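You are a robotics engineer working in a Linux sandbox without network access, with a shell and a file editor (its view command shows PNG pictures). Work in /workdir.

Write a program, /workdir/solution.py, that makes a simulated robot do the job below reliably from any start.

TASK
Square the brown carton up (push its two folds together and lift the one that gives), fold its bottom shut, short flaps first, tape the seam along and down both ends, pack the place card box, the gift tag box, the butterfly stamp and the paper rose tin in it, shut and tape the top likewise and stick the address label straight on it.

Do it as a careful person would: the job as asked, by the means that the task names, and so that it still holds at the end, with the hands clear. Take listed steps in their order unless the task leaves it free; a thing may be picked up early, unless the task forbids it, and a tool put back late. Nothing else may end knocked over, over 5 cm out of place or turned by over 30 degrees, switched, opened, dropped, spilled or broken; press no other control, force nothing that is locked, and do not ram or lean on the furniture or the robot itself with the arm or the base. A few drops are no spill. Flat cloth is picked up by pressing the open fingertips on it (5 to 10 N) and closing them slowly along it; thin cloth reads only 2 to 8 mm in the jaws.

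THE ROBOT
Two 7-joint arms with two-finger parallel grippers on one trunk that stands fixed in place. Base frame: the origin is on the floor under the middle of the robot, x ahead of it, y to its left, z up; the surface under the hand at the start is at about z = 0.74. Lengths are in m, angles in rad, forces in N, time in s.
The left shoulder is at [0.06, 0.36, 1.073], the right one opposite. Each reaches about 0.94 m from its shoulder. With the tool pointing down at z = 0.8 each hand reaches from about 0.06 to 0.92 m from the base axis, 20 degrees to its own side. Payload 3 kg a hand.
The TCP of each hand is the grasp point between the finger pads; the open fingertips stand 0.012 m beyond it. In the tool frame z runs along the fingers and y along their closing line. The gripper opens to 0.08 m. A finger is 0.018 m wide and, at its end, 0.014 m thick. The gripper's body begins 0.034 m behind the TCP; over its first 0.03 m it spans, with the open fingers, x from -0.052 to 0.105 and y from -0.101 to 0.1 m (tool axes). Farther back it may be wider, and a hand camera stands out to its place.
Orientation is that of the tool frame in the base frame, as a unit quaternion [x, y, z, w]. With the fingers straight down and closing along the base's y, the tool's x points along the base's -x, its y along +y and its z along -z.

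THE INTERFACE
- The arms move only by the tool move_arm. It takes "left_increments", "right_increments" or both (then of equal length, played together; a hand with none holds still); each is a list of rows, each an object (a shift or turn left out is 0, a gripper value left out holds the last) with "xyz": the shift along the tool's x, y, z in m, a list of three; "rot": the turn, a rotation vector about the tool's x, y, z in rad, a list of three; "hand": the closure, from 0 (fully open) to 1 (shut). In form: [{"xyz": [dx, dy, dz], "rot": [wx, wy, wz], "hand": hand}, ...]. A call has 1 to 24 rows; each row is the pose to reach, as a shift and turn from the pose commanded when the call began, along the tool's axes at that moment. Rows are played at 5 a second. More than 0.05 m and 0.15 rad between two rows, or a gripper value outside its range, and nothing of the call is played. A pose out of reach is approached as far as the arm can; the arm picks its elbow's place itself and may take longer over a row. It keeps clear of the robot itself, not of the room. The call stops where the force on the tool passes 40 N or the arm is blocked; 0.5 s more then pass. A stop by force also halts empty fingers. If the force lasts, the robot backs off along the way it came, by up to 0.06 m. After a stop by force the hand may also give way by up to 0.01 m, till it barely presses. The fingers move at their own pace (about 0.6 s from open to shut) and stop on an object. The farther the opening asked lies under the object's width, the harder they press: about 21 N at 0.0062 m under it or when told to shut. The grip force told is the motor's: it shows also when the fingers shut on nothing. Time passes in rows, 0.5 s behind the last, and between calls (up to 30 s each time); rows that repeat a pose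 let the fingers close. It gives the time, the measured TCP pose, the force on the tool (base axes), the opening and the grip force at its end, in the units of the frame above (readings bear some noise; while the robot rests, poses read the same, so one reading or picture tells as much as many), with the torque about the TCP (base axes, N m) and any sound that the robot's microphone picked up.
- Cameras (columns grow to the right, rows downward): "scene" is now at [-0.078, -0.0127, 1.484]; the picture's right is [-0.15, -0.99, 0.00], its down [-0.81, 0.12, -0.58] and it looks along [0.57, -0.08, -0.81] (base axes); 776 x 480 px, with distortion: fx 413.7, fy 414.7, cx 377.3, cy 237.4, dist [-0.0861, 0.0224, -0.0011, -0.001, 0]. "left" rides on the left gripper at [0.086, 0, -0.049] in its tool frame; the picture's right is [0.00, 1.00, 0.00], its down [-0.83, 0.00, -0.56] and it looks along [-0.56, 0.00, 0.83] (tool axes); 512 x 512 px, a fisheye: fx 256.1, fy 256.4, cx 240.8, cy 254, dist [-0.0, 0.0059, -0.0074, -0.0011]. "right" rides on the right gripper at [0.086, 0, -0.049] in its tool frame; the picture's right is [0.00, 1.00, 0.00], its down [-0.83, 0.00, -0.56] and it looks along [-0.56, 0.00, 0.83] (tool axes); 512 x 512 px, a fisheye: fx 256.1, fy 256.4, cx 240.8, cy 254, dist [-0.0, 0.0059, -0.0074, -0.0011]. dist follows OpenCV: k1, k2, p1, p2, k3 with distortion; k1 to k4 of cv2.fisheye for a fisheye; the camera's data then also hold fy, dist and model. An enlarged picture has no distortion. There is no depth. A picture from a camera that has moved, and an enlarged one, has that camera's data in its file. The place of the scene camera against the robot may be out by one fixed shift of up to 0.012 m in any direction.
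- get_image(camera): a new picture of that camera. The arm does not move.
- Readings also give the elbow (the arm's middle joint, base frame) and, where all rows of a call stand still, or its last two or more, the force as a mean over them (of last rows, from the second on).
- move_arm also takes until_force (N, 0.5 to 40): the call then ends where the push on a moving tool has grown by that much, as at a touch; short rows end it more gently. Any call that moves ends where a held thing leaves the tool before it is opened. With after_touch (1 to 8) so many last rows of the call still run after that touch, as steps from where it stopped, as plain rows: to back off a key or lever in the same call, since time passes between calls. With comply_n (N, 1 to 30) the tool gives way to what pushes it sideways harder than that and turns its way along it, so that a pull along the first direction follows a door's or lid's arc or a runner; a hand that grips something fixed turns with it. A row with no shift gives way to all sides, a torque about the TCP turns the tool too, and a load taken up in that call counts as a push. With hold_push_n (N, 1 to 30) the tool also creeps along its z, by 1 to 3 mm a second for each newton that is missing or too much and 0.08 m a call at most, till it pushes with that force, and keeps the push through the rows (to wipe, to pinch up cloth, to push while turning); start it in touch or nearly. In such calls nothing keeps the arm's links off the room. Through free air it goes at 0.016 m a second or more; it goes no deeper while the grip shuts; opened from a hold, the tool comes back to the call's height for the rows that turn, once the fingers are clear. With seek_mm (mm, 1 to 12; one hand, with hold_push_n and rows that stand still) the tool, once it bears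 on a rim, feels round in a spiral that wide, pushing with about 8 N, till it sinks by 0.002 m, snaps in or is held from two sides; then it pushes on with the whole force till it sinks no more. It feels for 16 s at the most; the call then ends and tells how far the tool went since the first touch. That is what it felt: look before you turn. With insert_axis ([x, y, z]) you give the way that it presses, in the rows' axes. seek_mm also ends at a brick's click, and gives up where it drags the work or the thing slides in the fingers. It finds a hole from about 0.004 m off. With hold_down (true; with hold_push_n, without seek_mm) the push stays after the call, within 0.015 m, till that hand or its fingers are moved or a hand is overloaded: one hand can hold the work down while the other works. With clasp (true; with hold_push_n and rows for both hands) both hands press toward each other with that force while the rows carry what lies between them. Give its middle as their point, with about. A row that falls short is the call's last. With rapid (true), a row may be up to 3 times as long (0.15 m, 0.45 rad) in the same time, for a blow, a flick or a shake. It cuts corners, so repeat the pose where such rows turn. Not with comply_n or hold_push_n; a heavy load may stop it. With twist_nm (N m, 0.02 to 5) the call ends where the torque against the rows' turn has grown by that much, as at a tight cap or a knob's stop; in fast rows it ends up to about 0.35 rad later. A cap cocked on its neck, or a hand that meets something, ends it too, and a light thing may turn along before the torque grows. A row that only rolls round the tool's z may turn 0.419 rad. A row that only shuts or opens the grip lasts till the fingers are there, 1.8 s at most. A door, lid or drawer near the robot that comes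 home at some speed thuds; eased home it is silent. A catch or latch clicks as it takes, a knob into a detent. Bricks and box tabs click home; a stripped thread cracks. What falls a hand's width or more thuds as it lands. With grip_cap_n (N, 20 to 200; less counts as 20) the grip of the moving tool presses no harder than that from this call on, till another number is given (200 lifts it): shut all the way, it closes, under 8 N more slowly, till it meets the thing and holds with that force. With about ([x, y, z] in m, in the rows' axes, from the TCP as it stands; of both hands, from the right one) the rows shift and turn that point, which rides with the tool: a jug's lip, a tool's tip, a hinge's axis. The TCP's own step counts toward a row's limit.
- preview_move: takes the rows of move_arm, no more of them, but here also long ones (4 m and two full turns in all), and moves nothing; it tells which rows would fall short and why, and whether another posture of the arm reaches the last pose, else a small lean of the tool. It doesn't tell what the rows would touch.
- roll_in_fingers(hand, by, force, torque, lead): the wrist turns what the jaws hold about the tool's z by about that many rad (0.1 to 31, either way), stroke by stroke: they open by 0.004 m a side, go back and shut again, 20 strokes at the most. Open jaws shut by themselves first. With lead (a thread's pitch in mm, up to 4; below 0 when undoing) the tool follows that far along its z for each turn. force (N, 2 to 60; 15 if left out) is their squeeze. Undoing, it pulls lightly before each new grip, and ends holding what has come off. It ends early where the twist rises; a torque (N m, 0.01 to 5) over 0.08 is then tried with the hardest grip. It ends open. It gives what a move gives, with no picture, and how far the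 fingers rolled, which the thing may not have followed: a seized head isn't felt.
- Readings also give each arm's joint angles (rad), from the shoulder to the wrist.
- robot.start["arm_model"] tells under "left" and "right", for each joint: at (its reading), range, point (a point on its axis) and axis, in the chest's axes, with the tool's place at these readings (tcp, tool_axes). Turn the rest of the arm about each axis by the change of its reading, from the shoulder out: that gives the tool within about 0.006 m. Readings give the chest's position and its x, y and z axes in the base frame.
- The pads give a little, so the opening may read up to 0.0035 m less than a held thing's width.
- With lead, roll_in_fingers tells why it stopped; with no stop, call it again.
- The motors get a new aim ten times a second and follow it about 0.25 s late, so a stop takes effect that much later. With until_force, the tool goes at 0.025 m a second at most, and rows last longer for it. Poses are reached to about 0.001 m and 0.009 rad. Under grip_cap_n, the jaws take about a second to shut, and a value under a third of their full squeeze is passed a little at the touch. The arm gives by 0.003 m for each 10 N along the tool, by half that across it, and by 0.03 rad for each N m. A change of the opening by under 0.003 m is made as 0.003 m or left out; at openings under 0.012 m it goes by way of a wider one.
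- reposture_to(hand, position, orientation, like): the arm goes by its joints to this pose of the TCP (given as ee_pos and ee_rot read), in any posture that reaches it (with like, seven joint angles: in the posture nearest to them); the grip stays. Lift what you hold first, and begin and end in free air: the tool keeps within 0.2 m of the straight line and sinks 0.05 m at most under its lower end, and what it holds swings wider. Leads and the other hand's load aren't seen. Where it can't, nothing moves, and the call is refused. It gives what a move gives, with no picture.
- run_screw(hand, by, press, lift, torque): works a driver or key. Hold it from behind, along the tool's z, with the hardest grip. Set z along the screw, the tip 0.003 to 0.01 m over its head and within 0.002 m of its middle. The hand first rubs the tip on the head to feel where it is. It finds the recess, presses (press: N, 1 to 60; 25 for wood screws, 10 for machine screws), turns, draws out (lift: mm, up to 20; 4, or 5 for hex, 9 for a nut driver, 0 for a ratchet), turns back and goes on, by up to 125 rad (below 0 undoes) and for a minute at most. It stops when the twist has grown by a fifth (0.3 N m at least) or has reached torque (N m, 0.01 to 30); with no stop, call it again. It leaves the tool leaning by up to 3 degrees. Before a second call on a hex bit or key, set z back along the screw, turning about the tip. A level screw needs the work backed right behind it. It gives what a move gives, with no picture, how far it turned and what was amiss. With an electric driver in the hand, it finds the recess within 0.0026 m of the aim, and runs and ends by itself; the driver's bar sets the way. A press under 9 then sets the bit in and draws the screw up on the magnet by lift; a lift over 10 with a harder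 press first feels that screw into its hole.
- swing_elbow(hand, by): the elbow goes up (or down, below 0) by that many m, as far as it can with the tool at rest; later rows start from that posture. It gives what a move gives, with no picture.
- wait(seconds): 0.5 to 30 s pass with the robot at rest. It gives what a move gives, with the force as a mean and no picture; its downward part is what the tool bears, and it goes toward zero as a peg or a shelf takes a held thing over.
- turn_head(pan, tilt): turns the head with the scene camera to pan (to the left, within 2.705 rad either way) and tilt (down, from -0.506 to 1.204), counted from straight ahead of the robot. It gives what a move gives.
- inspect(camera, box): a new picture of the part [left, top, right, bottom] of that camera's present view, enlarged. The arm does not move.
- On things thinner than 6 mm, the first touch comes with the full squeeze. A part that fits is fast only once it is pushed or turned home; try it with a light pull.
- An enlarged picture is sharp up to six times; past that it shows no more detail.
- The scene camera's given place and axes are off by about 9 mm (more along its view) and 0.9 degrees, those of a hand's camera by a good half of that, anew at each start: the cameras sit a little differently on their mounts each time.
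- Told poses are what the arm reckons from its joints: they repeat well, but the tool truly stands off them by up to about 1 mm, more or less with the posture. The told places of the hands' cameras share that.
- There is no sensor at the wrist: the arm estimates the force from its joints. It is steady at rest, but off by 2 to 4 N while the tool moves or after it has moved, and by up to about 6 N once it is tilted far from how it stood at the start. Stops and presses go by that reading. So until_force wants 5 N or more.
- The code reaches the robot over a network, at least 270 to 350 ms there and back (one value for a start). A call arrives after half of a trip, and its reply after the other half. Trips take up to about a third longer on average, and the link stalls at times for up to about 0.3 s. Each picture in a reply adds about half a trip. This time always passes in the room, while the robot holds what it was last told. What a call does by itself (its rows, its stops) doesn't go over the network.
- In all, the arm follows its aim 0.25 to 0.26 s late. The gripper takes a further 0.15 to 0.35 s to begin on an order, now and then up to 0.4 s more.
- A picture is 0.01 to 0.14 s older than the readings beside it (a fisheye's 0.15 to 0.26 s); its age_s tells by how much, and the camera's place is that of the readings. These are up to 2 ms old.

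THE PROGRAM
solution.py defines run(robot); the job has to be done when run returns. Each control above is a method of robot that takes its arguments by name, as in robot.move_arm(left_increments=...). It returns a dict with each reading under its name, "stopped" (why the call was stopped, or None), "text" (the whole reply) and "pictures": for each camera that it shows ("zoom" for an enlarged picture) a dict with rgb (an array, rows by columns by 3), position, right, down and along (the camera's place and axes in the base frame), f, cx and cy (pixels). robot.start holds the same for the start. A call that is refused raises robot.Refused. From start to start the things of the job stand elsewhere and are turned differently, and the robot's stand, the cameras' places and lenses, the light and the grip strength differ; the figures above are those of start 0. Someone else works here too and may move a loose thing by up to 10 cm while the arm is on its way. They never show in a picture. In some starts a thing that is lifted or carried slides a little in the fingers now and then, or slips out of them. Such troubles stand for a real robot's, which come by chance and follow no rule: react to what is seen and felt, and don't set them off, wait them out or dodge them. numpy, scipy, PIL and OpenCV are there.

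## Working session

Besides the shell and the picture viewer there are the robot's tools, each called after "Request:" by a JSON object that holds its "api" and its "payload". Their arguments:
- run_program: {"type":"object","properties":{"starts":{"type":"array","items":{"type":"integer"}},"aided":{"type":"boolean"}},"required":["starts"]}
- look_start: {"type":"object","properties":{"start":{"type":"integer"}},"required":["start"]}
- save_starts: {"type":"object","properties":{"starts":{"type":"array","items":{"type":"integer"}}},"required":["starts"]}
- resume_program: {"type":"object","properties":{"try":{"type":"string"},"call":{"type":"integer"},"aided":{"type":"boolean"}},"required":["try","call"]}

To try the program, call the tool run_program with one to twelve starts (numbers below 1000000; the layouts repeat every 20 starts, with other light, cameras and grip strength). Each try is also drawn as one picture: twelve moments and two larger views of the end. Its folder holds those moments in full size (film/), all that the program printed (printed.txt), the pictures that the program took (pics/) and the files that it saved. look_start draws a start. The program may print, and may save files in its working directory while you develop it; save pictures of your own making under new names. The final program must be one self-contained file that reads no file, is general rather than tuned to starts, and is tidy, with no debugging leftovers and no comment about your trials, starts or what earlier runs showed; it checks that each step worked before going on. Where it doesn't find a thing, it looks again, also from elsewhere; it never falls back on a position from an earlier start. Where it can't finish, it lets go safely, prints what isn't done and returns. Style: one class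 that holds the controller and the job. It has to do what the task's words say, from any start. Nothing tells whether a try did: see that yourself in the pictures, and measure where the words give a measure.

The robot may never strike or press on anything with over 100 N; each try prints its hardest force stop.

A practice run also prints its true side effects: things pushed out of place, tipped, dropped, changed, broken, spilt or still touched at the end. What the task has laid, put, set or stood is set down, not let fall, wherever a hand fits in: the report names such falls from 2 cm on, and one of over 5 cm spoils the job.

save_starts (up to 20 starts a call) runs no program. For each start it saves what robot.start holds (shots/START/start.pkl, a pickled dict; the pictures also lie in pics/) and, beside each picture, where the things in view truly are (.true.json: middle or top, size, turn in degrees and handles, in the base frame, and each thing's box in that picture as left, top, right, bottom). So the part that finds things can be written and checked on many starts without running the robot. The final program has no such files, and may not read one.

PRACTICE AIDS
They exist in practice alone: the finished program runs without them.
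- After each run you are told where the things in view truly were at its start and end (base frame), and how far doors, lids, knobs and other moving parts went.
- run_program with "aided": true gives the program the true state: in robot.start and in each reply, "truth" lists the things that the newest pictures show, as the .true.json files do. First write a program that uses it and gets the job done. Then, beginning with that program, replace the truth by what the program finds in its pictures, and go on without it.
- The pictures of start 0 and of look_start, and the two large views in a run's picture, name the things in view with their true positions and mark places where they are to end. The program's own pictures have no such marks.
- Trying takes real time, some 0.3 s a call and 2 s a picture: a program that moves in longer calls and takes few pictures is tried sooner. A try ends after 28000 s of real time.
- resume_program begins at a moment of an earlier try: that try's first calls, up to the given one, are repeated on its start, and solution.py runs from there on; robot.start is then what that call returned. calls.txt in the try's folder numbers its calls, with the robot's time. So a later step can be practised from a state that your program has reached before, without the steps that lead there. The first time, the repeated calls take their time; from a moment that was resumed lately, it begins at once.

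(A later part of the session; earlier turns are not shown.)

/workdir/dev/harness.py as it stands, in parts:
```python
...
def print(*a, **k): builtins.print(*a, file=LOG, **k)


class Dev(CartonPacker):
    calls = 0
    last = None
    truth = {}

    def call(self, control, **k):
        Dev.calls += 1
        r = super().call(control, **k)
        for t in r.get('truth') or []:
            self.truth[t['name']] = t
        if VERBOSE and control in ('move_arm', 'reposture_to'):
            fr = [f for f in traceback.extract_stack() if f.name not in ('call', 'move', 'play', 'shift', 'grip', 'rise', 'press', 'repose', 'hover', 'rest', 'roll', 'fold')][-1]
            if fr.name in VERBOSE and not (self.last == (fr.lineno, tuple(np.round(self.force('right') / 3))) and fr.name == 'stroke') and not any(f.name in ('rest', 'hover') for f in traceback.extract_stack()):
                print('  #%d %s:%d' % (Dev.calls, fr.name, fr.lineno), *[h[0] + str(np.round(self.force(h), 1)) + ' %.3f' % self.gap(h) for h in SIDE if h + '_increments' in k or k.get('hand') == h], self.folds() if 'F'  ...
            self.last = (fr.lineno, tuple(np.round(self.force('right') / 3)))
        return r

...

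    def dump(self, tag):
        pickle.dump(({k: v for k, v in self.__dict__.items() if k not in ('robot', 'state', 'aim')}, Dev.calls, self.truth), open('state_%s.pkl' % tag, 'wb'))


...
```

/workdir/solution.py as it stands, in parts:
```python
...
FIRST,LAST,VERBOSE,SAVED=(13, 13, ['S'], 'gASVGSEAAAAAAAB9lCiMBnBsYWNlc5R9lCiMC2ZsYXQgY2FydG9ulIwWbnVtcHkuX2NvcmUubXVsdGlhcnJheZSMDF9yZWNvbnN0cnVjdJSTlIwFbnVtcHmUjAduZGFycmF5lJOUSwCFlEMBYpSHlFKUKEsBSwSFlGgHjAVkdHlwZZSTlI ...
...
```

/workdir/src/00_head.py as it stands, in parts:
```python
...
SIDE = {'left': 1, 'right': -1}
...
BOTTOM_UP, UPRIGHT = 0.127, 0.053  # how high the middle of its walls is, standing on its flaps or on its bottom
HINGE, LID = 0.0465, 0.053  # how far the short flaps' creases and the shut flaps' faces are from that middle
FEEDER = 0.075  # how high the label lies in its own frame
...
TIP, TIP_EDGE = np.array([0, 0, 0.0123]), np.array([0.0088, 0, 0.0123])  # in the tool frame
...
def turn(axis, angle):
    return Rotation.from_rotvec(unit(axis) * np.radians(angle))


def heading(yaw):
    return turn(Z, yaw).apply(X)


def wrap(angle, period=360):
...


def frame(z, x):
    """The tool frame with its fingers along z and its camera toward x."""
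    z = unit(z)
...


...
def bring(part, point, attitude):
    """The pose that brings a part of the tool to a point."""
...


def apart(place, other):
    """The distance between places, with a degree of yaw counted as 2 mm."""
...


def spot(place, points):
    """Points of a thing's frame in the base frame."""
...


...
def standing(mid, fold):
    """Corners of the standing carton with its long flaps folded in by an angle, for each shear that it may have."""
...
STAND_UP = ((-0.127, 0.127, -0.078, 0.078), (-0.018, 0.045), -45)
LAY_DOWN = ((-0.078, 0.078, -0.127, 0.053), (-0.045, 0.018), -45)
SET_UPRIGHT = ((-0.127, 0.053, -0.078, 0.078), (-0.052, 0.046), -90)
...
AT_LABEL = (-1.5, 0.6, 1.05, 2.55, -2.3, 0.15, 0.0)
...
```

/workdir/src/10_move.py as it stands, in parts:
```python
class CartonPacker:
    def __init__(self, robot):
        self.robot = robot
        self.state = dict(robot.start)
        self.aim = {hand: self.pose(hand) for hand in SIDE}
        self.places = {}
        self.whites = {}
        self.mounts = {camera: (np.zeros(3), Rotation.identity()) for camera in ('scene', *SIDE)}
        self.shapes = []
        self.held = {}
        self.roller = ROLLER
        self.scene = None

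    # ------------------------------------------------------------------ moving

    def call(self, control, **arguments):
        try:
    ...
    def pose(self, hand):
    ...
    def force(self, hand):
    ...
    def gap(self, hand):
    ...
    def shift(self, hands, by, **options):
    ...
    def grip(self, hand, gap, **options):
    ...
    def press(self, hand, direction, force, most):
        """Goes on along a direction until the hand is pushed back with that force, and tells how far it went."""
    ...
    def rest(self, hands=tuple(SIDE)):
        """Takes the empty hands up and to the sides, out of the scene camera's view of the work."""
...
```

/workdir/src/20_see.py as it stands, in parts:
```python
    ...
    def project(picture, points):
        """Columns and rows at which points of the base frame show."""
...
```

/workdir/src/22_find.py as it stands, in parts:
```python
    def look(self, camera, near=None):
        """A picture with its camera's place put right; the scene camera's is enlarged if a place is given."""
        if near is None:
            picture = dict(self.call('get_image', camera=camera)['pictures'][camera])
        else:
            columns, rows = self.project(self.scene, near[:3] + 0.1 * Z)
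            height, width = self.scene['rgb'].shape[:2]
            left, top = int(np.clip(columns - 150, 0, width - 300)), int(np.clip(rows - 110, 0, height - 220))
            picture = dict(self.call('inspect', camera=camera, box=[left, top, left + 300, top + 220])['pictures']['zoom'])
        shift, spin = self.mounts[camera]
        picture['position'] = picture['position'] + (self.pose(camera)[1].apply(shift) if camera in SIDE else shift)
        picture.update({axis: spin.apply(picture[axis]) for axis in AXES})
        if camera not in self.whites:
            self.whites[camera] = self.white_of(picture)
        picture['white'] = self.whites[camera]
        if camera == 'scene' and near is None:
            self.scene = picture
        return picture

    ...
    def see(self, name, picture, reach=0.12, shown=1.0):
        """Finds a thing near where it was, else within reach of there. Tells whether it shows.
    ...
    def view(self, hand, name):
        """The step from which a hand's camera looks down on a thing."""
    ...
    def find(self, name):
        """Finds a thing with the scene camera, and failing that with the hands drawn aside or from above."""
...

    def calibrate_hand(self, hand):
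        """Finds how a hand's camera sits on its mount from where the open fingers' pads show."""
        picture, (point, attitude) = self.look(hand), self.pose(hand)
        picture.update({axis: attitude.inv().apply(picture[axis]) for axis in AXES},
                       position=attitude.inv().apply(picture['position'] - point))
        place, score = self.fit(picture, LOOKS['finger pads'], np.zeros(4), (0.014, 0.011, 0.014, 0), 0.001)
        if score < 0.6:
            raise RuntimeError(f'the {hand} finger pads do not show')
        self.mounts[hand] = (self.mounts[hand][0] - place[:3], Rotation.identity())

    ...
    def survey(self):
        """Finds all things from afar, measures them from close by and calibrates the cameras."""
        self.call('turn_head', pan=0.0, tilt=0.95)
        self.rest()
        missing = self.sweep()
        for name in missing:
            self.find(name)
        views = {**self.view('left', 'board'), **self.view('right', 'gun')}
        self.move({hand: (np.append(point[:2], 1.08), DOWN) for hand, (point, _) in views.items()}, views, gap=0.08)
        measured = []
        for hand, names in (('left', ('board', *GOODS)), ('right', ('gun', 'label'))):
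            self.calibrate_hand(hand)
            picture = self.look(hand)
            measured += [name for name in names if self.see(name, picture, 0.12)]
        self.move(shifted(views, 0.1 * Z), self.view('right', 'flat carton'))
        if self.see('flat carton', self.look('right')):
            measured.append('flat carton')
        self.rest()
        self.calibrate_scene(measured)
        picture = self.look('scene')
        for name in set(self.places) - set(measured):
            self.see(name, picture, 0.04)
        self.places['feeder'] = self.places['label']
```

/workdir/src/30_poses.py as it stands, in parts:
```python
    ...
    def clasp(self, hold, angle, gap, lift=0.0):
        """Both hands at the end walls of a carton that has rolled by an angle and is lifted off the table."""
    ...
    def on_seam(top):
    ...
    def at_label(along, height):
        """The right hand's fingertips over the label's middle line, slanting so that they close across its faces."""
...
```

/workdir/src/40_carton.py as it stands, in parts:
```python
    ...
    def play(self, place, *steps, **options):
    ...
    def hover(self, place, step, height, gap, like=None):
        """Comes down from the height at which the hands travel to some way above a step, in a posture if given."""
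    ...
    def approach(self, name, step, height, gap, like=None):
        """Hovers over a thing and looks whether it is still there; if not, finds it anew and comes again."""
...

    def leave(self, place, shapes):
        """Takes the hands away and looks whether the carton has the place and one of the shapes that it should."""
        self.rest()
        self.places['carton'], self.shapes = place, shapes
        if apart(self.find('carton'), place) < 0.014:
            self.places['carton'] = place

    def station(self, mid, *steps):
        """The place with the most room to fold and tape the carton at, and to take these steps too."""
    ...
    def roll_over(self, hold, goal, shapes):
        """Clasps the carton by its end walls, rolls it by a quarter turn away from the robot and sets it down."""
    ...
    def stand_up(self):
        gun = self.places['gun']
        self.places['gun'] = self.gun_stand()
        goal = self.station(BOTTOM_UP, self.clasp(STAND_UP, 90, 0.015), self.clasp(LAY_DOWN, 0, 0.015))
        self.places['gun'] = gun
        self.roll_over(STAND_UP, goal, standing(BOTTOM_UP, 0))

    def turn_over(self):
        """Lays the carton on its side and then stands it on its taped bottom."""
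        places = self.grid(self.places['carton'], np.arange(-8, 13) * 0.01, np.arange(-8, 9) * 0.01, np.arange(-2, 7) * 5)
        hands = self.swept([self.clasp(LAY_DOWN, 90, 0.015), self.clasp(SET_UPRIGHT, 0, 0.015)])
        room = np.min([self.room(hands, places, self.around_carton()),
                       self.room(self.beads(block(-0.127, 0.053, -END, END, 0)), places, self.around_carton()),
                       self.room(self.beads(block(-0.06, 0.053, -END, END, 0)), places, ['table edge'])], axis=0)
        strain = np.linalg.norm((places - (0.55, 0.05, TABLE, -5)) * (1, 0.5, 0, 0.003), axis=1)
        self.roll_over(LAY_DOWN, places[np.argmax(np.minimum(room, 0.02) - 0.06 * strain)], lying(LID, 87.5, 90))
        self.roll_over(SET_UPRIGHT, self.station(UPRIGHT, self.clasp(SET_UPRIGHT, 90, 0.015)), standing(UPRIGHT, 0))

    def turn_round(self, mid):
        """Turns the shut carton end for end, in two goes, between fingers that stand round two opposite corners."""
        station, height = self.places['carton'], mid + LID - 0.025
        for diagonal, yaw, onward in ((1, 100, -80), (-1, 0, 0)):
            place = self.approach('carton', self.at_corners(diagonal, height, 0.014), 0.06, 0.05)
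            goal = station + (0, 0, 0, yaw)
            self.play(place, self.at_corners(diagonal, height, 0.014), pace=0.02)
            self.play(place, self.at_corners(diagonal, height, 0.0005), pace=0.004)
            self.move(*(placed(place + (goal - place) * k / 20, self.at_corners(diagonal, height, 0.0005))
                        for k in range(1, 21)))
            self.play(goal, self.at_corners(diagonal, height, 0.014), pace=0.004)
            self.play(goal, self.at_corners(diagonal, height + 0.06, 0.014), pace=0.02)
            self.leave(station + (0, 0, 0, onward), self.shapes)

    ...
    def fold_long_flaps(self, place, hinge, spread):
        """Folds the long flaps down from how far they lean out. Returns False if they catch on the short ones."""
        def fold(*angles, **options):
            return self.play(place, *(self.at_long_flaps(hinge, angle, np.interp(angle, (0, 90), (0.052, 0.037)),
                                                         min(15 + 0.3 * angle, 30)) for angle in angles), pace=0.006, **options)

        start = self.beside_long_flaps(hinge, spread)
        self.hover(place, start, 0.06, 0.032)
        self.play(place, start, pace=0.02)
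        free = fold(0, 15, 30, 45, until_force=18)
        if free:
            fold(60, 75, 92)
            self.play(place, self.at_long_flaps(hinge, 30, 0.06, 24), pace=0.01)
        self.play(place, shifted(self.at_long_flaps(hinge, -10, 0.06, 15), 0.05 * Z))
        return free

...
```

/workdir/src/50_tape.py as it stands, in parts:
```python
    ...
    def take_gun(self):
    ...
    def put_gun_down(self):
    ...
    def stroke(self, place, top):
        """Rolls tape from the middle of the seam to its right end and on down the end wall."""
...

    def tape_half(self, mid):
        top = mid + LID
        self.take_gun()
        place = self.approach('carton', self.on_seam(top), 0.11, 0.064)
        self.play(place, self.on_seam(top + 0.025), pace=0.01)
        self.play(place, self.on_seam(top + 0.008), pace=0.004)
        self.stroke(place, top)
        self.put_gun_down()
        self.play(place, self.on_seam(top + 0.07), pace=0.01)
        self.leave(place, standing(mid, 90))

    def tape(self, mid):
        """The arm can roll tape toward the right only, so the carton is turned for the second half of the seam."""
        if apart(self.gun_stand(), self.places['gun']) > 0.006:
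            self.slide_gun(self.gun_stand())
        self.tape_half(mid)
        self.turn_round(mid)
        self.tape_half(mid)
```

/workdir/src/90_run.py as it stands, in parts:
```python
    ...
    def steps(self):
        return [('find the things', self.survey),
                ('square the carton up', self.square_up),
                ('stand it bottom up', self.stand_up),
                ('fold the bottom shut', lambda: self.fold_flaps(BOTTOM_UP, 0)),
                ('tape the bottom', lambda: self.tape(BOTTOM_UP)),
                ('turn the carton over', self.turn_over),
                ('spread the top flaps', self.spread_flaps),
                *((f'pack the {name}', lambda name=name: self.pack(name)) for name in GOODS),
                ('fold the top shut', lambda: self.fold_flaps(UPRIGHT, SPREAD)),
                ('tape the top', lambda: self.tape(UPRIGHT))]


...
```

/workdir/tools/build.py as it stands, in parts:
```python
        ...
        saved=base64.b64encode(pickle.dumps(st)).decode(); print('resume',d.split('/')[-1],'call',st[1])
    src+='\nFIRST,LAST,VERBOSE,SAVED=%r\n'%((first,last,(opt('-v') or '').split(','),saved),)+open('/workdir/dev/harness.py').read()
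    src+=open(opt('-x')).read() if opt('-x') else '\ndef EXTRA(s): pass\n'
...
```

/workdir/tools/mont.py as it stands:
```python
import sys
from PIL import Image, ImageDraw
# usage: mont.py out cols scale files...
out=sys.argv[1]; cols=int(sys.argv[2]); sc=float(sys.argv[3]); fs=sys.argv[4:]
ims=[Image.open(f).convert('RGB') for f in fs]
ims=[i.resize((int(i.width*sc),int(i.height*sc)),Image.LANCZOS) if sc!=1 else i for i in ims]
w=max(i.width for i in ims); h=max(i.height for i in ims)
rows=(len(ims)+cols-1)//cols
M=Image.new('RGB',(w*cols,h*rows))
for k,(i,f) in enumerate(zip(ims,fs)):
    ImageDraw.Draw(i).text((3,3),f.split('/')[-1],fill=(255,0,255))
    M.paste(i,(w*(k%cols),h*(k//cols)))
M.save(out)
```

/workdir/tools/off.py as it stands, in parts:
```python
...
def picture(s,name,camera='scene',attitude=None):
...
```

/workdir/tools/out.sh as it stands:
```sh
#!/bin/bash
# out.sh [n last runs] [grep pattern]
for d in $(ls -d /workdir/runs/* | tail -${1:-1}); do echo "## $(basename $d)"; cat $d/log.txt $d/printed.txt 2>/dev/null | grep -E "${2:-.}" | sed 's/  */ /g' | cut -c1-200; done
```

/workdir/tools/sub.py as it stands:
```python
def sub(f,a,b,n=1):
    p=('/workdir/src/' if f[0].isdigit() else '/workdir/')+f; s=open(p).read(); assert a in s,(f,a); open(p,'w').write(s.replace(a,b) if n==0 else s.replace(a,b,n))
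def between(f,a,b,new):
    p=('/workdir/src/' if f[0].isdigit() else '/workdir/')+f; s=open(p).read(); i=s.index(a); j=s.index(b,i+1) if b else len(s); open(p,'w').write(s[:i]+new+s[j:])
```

```bash
cd /workdir/runs/070_start7/pics && python3 ../../../tools/mont.py /tmp/m.png 4 0.5 609_zoom.png 611_zoom.png 613_zoom.png 615_zoom.png 617_zoom.png 619_zoom.png 622_scene.png 601_right.png 604_right.png 606_right.png 608_right.png 620_right.png; tail -5 ../calls.txt | cut -c1-300
```

```text
551 1074.4 s move_arm
552 1074.7 s inspect
553 1075.2 s get_image
554 1078.3 s move_arm
555 1078.6 s get_image
```

View /tmp/m.png

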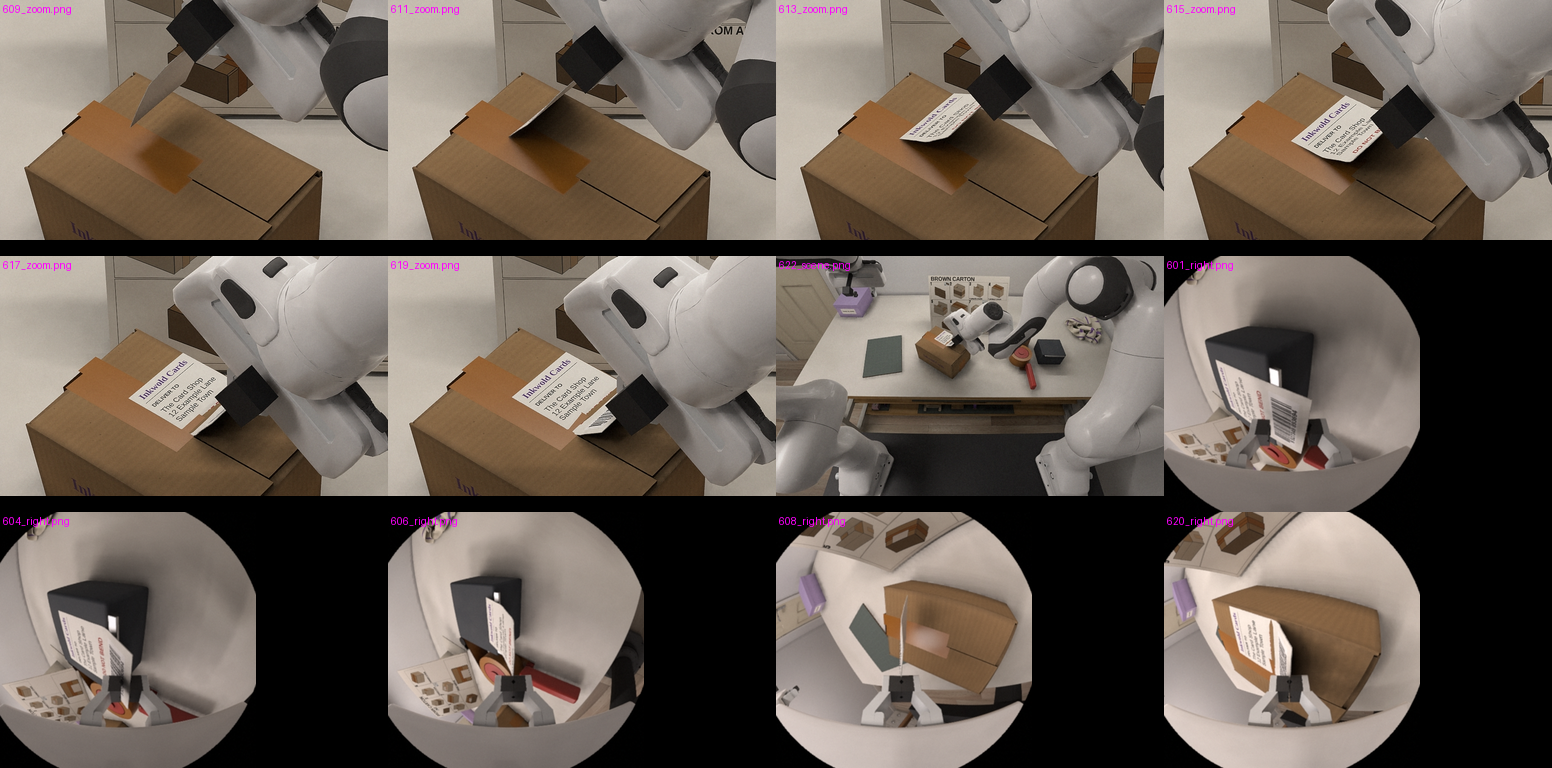

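```bash
cd /workdir && cat > dev/x4.py <<'E'
def EXTRA(s):
    def lab(tag, box=None):
        t = s.truth['address label']
        print(tag, '#%d' % Dev.calls, np.round(turn(Z, -goal[3]).apply(np.array(t['centre']) - goal[:3]) * 1e3 - (0, 0, 75)), 'yaw %.0f tilt %.0f' % (wrap(t['yaw'] + 90 - goal[3]), t['tilt']), t['foot_top_z'], np.round(s.force('right'), 1), '%.4f' % s.gap('right'), np.round(s.state['right_joint angles'], 1))
    def zoom(p, r=60):
        c, w = s.project(s.scene, p); s.call('inspect', camera='scene', box=[int(c - r), int(w - r * 0.75), int(c + r), int(w + r * 0.75)])
    s.see('carton', s.look('scene', s.places['carton']))
    carton = s.places['carton']; top = UPRIGHT + LID
    goal = np.append(spot(carton, (0.038, 0, top - FEEDER)), carton[3] + 90)
    place = s.places['label']
    s.hover(place, s.at_label(-0.072, -0.004), 0.05, 0.032, AT_LABEL)
    s.see('label', s.look('right')); place = s.places['label']
    s.play(place, s.at_label(-0.072, -0.004), s.at_label(-0.036, -0.004), pace=0.01); lab('at')
    s.play(place, s.at_label(-0.040, 0.010), pace=0.003, gap=0.012); s.look('right'); lab('half')
    s.grip('right', 0); s.look('right'); lab('shut')
    s.play(place, s.at_label(-0.06, 0.025), s.at_label(-0.08, 0.07), pace=0.005); lab('pulled')
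    arc = lambda a: s.at_label(0.057 - 0.0855 * np.cos(np.radians(a)) - 0.009, 0.0855 * np.sin(np.radians(a)) + 0.013)
    s.hover(goal, arc(55), 0.03, None); s.look('right'); lab('hover')
    for a in (55, 40, 25, 12, 4):
        s.play(goal, arc(a), pace=0.005); lab('arc %d' % a)
    s.look('right')
    s.shift(['right'], s.aim['right'][1].apply(-0.005 * Y), gap=0.01, pace=0.002, dwell=2); s.look('right'); lab('open')
    for k in range(5):
        s.shift(['right'], -0.005 * heading(goal[3]), pace=0.002); lab('back')
        if k % 2 == 0: s.look('right')
    s.shift(['right'], -0.02 * heading(goal[3]) + 0.04 * Z, pace=0.01); s.look('right'); zoom(goal[:3] + 0.1 * Z); lab('up')
    s.rest(); zoom(goal[:3] + 0.1 * Z); lab('rest')
E
python3 tools/build.py 13 13 -r 067 -v S -x dev/x4.py
```

```text
resume 067_start7 call 528
```

Request:
{"api": "resume_program", "payload": {"try": "067_start7", "call": 528, "aided": true}}

```text
start 7: the program ran to its end; ended at 1096 s after 35 calls; force stops 0; side effects: none; picture: runs/071_start7/film.png
truly, at the start (base frame, m): brown carton middle [0.51, 0.07, 0.742], turned -90.0 degrees; place card box middle [0.523, 0.368, 0.762], turned 101.0 degrees; brown carton inside top [0.465, 0.07, 0.818], turned -90.0 degrees; gift tag box middle [0.502, 0.46, 0.76], turned 101.0 degrees; butterfly stamp middle [0.653, 0.393, 0.759], turned 106.0 degrees; paper rose tin middle [0.635, 0.486, 0.762], turned 101.0 degrees; address label middle [0.544, -0.435, 0.815], turned -90.0 degrees; carton leaflet middle [0.83, -0.02, 0.873], turned -90.0 degrees; brown carton back top flap middle [0.599, -0.08, 0.751], turned to 0.0 degrees (shut 90.0, open 0.0); brown carton back wall middle [0.51, -0.08, 0.751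], turned to 178.0 degrees (shut 90.0, open 0.0); red parcel tape gun middle [0.53, -0.29, 0.769], turned 0.0 degrees; order board middle [0.575, 0.426, 0.743], turned 101.0 degrees; brown carton front top flap middle [0.599, 0.07, 0.742], turned to 0.0 degrees (shut 90.0, open 0.0); brown carton back bottom flap middle [0.421, -0.08, 0.751], turned to 0.0 degrees (shut 90.0, open 0.0); brown carton left top flap middle [0.595, 0.105, 0.748], turned to 0.0 degrees (shut 90.0, open 0.0); brown carton left bottom flap middle [0.425, 0.105, 0.748], turned to 0.0 degrees (shut 90.0, open 0.0)
truly, at the end (base frame, m): brown carton middle [0.619, 0.063, 0.792], turned -126.0 degrees; address label middle [0.58, 0.077, 0.845], turned -36.0 degrees; label feeder middle [0.57, -0.435, 0.777], turned -90.0 degrees; red parcel tape gun middle [0.514, -0.291, 0.769], turned 1.0 degrees; brown carton left top flap middle [0.6, 0.164, 0.839], turned to 90.0 degrees (shut 90.0, open 0.0); order board middle [0.575, 0.426, 0.743], turned 101.0 degrees; brown carton left wall middle [0.621, 0.196, 0.792], turned to 87.5 degrees (shut 90.0, open 0.0); brown carton back top flap middle [0.522, 0.125, 0.843], turned to 90.2 degrees (shut 90.0, open 0.0); brown carton front top flap middle [0.588, 0.085, 0.843], turned to 90.3 degrees (shut 90.0, open 0.0); brown carton back wall middle [0.491, 0.148, 0.792], turned to 92.5 degrees (shut 90.0, open 0.0); brown carton right top flap middle [0.511, 0.047, 0.839], turned to 90.4 degrees (shut 90.0, open 0.0)
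truly, parts that move: brown carton back top flap turns from 90 (shut) to 0 (open) degrees: 0 at the start, 0 to 90.3 on the way, 90.2 at the end; brown carton back wall turns from 90 (shut) to 0 (open) degrees: 178 at the start, 92.5 to 178 on the way, 92.5 at the end; brown carton front top flap turns from 90 (shut) to 0 (open) degrees: 0 at the start, 0 to 90.3 on the way, 90.3 at the end; brown carton back bottom flap turns from 90 (shut) to 0 (open) degrees: 0 at the start, 0 to 0 on the way, 0 at the end; brown carton left top flap turns from 90 (shut) to 0 (open) degrees: 0 at the start, 0 to 90 on the way, 90 at the end; brown carton left bottom flap turns from 90 (shut) to 0 (open) degrees: 0 at the start, 0 to 0 on the way, 0 at the end; brown carton left wall turns from 90 (shut) to 0 (open) degrees: 87.5 at the start, 87.5 to 87.5 on the way, 87.5 at the end; brown carton right top flap turns from 90 (shut) to 0 (open) degrees: 90.4 at the start, 90.4 to 90.4 on the way, 90.4 at the end
```

```bash
cd /workdir; tools/out.sh 1; cd $(ls -d runs/* | tail -1)/pics; python3 ../../../tools/mont.py /tmp/m.png 4 0.6 $(ls *.png | tail -n +4)
```

```text
## 071_start7
 #529 see carton True score 0.80 moved [-16.6 -1.9 -12.6] err carton -2.8 -2.3 -0.1
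 #532 see label True score 1.00 moved [-1.9 -2.2 -0.6] err label -2.6 -1.2 -0.1
at #533 [-439. -272. -31.] yaw -54 tilt 0 [0.814, 0.816] [1. 1.5 0. ] 0.0318 [-1.8 1. 1.2 2.6 -2.3 0.5 -0.3]
half #535 [-439. -271. -21.] yaw -54 tilt 8 [0.815, 0.834] [ 1.6 1.6 -0.3] 0.0119 [-1.8 1. 1.2 2.6 -2.3 0.5 -0.3]
shut #537 [-443. -266. -6.] yaw -54 tilt 43 [0.815, 0.865] [ 7.3 0.4 11.1] 0.0032 [-1.8 1. 1.2 2.6 -2.3 0.5 -0.2]
pulled #538 [-468. -232. 9.] yaw -54 tilt 45 [0.815, 0.895] [ 1.4 1.7 -0.4] 0.0003 [-2.1 0.8 1.5 2.8 -2.1 0.4 -0.3]
hover #540 [19. 1. 74.] yaw 0 tilt 63 [0.87, 0.97] [0.3 2.7 0.3] 0.0003 [-0.2 0.6 0.9 2.1 -0.9 0.2 -1.2]
arc 55 #541 [22. 1. 46.] yaw 0 tilt 57 [0.844, 0.94] [0.1 2.6 0.3] 0.0003 [-0.1 0.6 0.7 2. -0.9 0.1 -1.2]
arc 40 #542 [15. 1. 39.] yaw 0 tilt 45 [0.844, 0.925] [-0.5 1.6 1. ] 0.0003 [-0.1 0.6 0.7 2.1 -1. 0.1 -1.1]
arc 25 #543 [ 8. 1. 29.] yaw 0 tilt 28 [0.844, 0.906] [-0.2 0.8 0.6] 0.0003 [-0. 0.6 0.6 2.1 -1. -0. -1.1]
arc 12 #544 [ 5. 1. 20.] yaw 0 tilt 19 [0.844, 0.889] [ 0.3 1.9 -0.3] 0.0003 [ 0.1 0.6 0.5 2.1 -1.1 -0.1 -1. ]
arc 4 #545 [ 3. 1. 14.] yaw 0 tilt 0 [0.844, 0.876] [0.2 1.5 0.8] 0.0003 [ 0.1 0.6 0.4 2.1 -1.1 -0.1 -0.9]
open #548 [ 3. 1. 14.] yaw 0 tilt 0 [0.844, 0.876] [0.2 1.5 1.1] 0.0105 [ 0.1 0.6 0.4 2.1 -1.1 -0.1 -1. ]
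back #549 [ 1. 1. 14.] yaw 0 tilt 7 [0.844, 0.876] [-0.3 2. 1.1] 0.0105 [ 0.1 0.6 0.4 2.1 -1.1 -0.1 -1. ]
back #551 [-1. 0. 14.] yaw 0 tilt 16 [0.844, 0.875] [-0.1 2.7 0.9] 0.0105 [ 0.1 0.6 0.4 2.1 -1.1 -0.1 -0.9]
back #552 [-2. 1. 12.] yaw 0 tilt 13 [0.844, 0.871] [0.2 1.5 0.4] 0.0105 [ 0.2 0.5 0.3 2.1 -1.1 -0.1 -0.9]
back #554 [-4. 1. 3.] yaw 0 tilt 5 [0.844, 0.854] [0.2 1.4 0.6] 0.0105 [ 0.2 0.5 0.3 2.2 -1.1 -0.1 -0.9]
back #555 [-4. 1. -1.] yaw 0 tilt 1 [0.845, 0.846] [0.8 1.3 0.6] 0.0105 [ 0.2 0.5 0.3 2.2 -1.2 -0.2 -0.9]
up #559 [-4. 1. -1.] yaw 0 tilt 1 [0.845, 0.846] [-0.4 1.7 0.5] 0.0105 [-0.1 0.4 0.6 2.3 -1.1 -0.1 -1. ]
rest #563 [-4. 1. -1.] yaw 0 tilt 1 [0.845, 0.846] [-0.7 3.3 1.3] 0.0105 [-1.6 0.6 1.7 2. -0.6 1.2 0.4]
```

View /tmp/m.png

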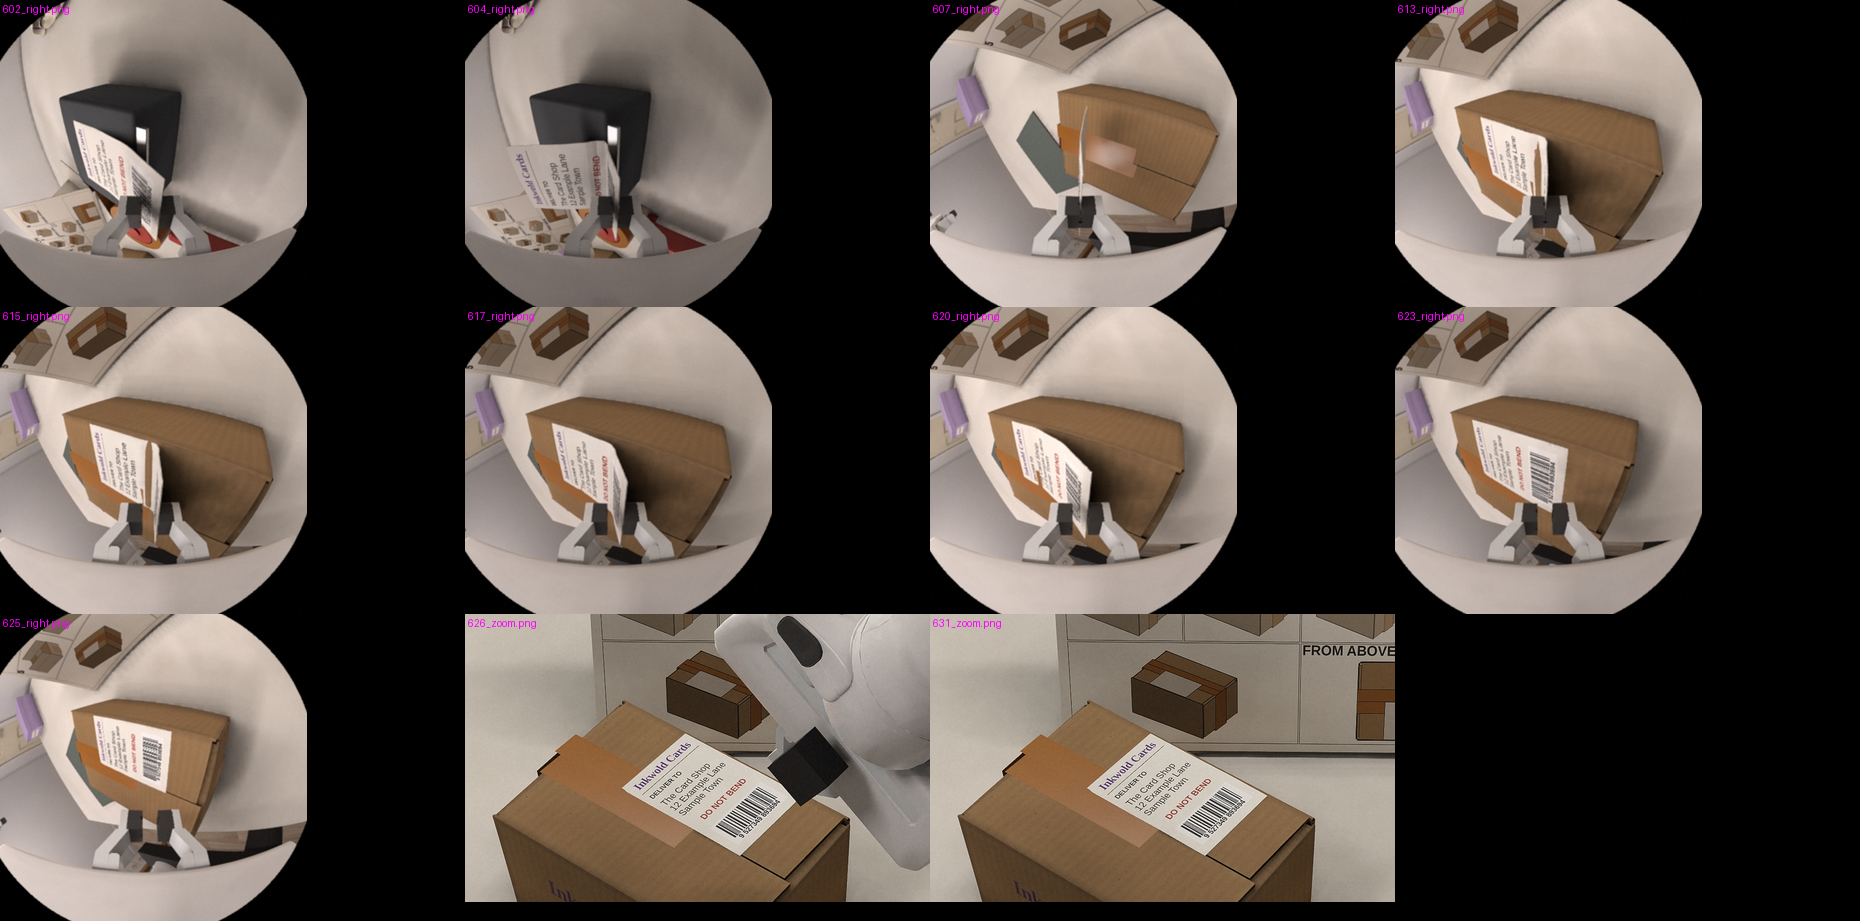

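```bash
cd /workdir
cat > src/70_label.py <<'E'

    # ------------------------------------------------------------------ the label

    def peel_label(self):
        """Slips a finger under the label's overhanging end, pinches it and draws it off the feeder."""
        for _ in range(4):
            place = self.places['label']
            self.hover(place, self.at_label(-0.072, -0.004), 0.05, 0.032, AT_LABEL)
            if not self.see('label', self.look('right')):
                self.rest()
                self.find('label')
            elif apart(self.places['label'], place) < 0.012:
                place = self.places['label']
                self.play(place, self.at_label(-0.072, -0.004), self.at_label(-0.036, -0.004), pace=0.01)
                self.play(place, self.at_label(-0.038, 0.012), pace=0.003, gap=0.012)
                self.grip('right', 0)
                self.play(place, self.at_label(-0.058, 0.027), self.at_label(-0.08, 0.07), pace=0.005)
                self.held['right'] = 'label'
                return
        raise RuntimeError('the label could not be peeled off')

    def label_goal(self):
        """Where the label belongs: along the seam in the middle of the front flap."""
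        carton = self.places['carton']
        return np.append(spot(carton, (self.front * 0.038, 0, UPRIGHT + LID - FEEDER)), carton[3] + 90)

    def lay_label(self):
        """Sets the label's free end on the carton, lowers the rest and draws the lower finger out from under it."""
        arc = [self.at_label(0.052 - 0.0855 * np.cos(angle), 0.013 + 0.0855 * np.sin(angle))
               for angle in np.radians((55, 40, 25, 12, 4))]
        self.find('carton')
        goal = self.label_goal()
        self.hover(goal, arc[0], 0.02, None)
        self.play(goal, *arc, pace=0.005)
        self.shift(['right'], self.aim['right'][1].apply(-0.005 * Y), gap=0.01, pace=0.002, dwell=2)
        self.shift(['right'], -0.03 * heading(goal[3]), pace=0.002)
        del self.held['right']
        self.shift(['right'], 0.05 * Z - 0.02 * heading(goal[3]), pace=0.02)

    def smooth_label(self):
        """Presses the label on, spot by spot."""
        def over(along, height):
            return {'right': bring(TIP, (along, 0, FEEDER + height), frame(-Z, Y))}

        goal = self.label_goal()
        self.hover(goal, over(0, 0), 0.03, 0.02)
        self.play(goal, over(0.014, 0.003), pace=0.01)
        level = 0.003 - self.press('right', -Z, 9, 0.015)
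        for along in (0.014, 0.043, -0.014, -0.043):
            self.play(goal, over(along, 0.004), *[over(along, level)] * 3, over(along, 0.004), pace=0.003)
        self.rest()

    def stick_label(self):
        self.peel_label()
        self.lay_label()
        self.smooth_label()
E
cat > /tmp/ed.py <<'E'
exec(open('/workdir/tools/sub.py').read())
sub('90_run.py',"lambda: self.tape(UPRIGHT))]","lambda: self.tape(UPRIGHT)),\n                ('stick the label on', self.stick_label)]")
sub('10_move.py',"        self.scene = None\n","        self.scene = None\n        self.front = -1\n")
# calibration from two pictures
between('22_find.py',"    def calibrate_hand","        picture.update({axis: attitude.inv()",'''    def calibrate_hand(self, hand, earlier):
        """Finds how a hand's camera sits on its mount from the open fingers' pads, which stay dark in two pictures."""
        picture, (point, attitude) = self.look(hand), self.pose(hand)
        picture['rgb'] = np.maximum(picture['rgb'], earlier['rgb'])
''')
sub('22_find.py',"        views = {**self.view('left', 'board')","        earlier = {hand: self.look(hand) for hand in SIDE}\n        views = {**self.view('left', 'board')")
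sub('22_find.py',"self.calibrate_hand(hand)","self.calibrate_hand(hand, earlier[hand])")
# places
sub('40_carton.py',"def leave(self, place, shapes):","def leave(self, place, shapes, doubt=0.014):")
sub('40_carton.py',"if apart(self.find('carton'), place) < 0.014:","if apart(self.find('carton'), place) < doubt:")
sub('40_carton.py',"station, height = self.places['carton'], mid + LID - 0.025","station, height = self.station(mid), mid + LID - 0.025")
sub('40_carton.py',"self.leave(station + (0, 0, 0, onward), self.shapes)","self.leave(station + (0, 0, 0, onward), self.shapes, 0)")
sub('40_carton.py',"fold(60, 75, 92)","fold(60, 75, 90, 100)")
between('50_tape.py',"    def tape_half","\n    def tape(self",'''    def tape_half(self, mid):
        top = mid + LID
        self.take_gun()
        place = self.approach('carton', self.on_seam(top), 0.11, 0.08)
        self.play(place, self.on_seam(top + 0.06), pace=0.012)
        self.play(place, self.on_seam(top + 0.008), pace=0.005, gap=0.06)
        self.shapes = standing(mid, 90)
        self.see('carton', self.look('scene', place), 0.03, shown=0.5)
        self.stroke(self.places['carton'], top)
        self.put_gun_down()
        self.play(place, self.on_seam(top + 0.07), pace=0.01)
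        self.rest(['left'])
        self.bare_spots(top)
        self.leave(self.places['carton'], self.shapes, 0)

    def bare_spots(self, top):
        self.hover(self.places['carton'], {'right': (np.array([0, -0.15, top]), frame(-Z, -Y))}, 0.1, 0.08)
        self.see('carton', self.look('right'), 0.03)
''')
sub('50_tape.py',"        self.turn_round(mid)\n","        self.turn_round(mid)\n        self.front = -self.front if mid == UPRIGHT else self.front\n")
E
python3 /tmp/ed.py
python3 - <<'E'
exec(open('/workdir/tools/sub.py').read())
sub('dev/harness.py',"        if VERBOSE and control in","""        for h, n in self.held.items():
            m = {'gun': 'red parcel tape gun', 'label': 'address label'}.get(n, n)
            if n != 'label' and any(t['name'] == m for t in r.get('truth') or []) and control != 'get_image' and control != 'inspect':
                t = self.truth[m]; p, R = self.pose(h)
                rel = np.r_[R.inv().apply(np.array(t['centre']) - p), R.inv().apply(np.array(t['handles'][0]) - p) if n == 'gun' else []] * 1e3
                old = Dev.rel.get(h)
                if old is None or old[0] != n or np.abs(rel - old[1]).max() > 2.5:
                    print('  #%d INHAND' % Dev.calls, n, np.round(rel), 'tilt', t['tilt'], 'gap %.4f' % self.gap(h), traceback.extract_stack()[-4].name); Dev.rel[h] = (n, rel)
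        for h in SIDE:
            if h not in self.held: Dev.rel.pop(h, None)
        if r.get('stopped'): print('  #%d STOP' % Dev.calls, r['stopped'][:120], [f.name for f in traceback.extract_stack()[-5:-1]])
        if VERBOSE and control in""")
sub('dev/harness.py',"    truth = {}\n","    truth = {}\n    rel = {}\n")
sub('dev/harness.py',"    def dump(self","""    def look(self, camera, near=None):
        p = super().look(camera, near)
        if traceback.extract_stack()[-2].name in ('bare_spots', 'take_gun', 'in_hand'):
            pickle.dump((p, dict(self.places), dict(self.truth), self.pose('right'), self.pose('left')), open('look_%s_%d.pkl' % (traceback.extract_stack()[-2].name, Dev.calls), 'wb'))
        return p

    def dump(self""")
sub('dev/harness.py',"        EXTRA(s)\n","""        if LAST > 13:
            s.look('scene', s.places['carton']); t = s.truth['address label']; f = s.truth['brown carton front top flap']; w = s.truth['brown carton']['yaw']
            print('LABEL off', np.round(turn(Z, -w).apply(np.array(t['centre']) - f['centre']) * 1e3), 'yaw', wrap(t['yaw'] - w - 90, 180), t['foot_top_z'])
        EXTRA(s)
""")
E
python3 tools/build.py 0 14 -v S,F,open_folds,fold_long_flaps,fold_short_flaps,tape_half,stroke,square_up,roll_over,smooth_label,peel_label,lay_label,pack,slide_flat
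```

```text
(no output)
```

```bash
cd /workdir && cat > /tmp/ed.py <<'E'
exec(open('/workdir/tools/sub.py').read())
sub('10_move.py',"        self.front = -1\n","        self.site = None\n")
sub('50_tape.py',"        self.front = -self.front if mid == UPRIGHT else self.front\n","")
sub('70_label.py',"(self.front * 0.038, 0,","(0.038, 0,")
sub('70_label.py',"along the seam in the middle of the front flap.","along the seam in the middle of the front flap, by now the far one.")
sub('40_carton.py',"station, height = self.station(mid), mid + LID - 0.025","station, height = self.site, mid + LID - 0.025")
sub('40_carton.py',"""        goal = self.station(BOTTOM_UP, self.clasp(STAND_UP, 90, 0.015), self.clasp(LAY_DOWN, 0, 0.015))
        self.places['gun'] = gun
        self.roll_over(STAND_UP, goal, standing(BOTTOM_UP, 0))""","""        self.site = self.station(BOTTOM_UP, self.clasp(STAND_UP, 90, 0.015), self.clasp(LAY_DOWN, 0, 0.015))
        self.places['gun'] = gun
        self.roll_over(STAND_UP, self.site, standing(BOTTOM_UP, 0))""")
sub('40_carton.py',"""        self.roll_over(SET_UPRIGHT, self.station(UPRIGHT, self.clasp(SET_UPRIGHT, 90, 0.015)), standing(UPRIGHT, 0))""","""        self.site = self.station(UPRIGHT, self.clasp(SET_UPRIGHT, 90, 0.015))
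        self.roll_over(SET_UPRIGHT, self.site, standing(UPRIGHT, 0))""")
E
python3 /tmp/ed.py; python3 tools/build.py 0 14 -v S,F,open_folds,fold_long_flaps,fold_short_flaps,tape_half,stroke,square_up,roll_over,smooth_label,peel_label,lay_label,pack,slide_flat
```

```text
(no output)
```

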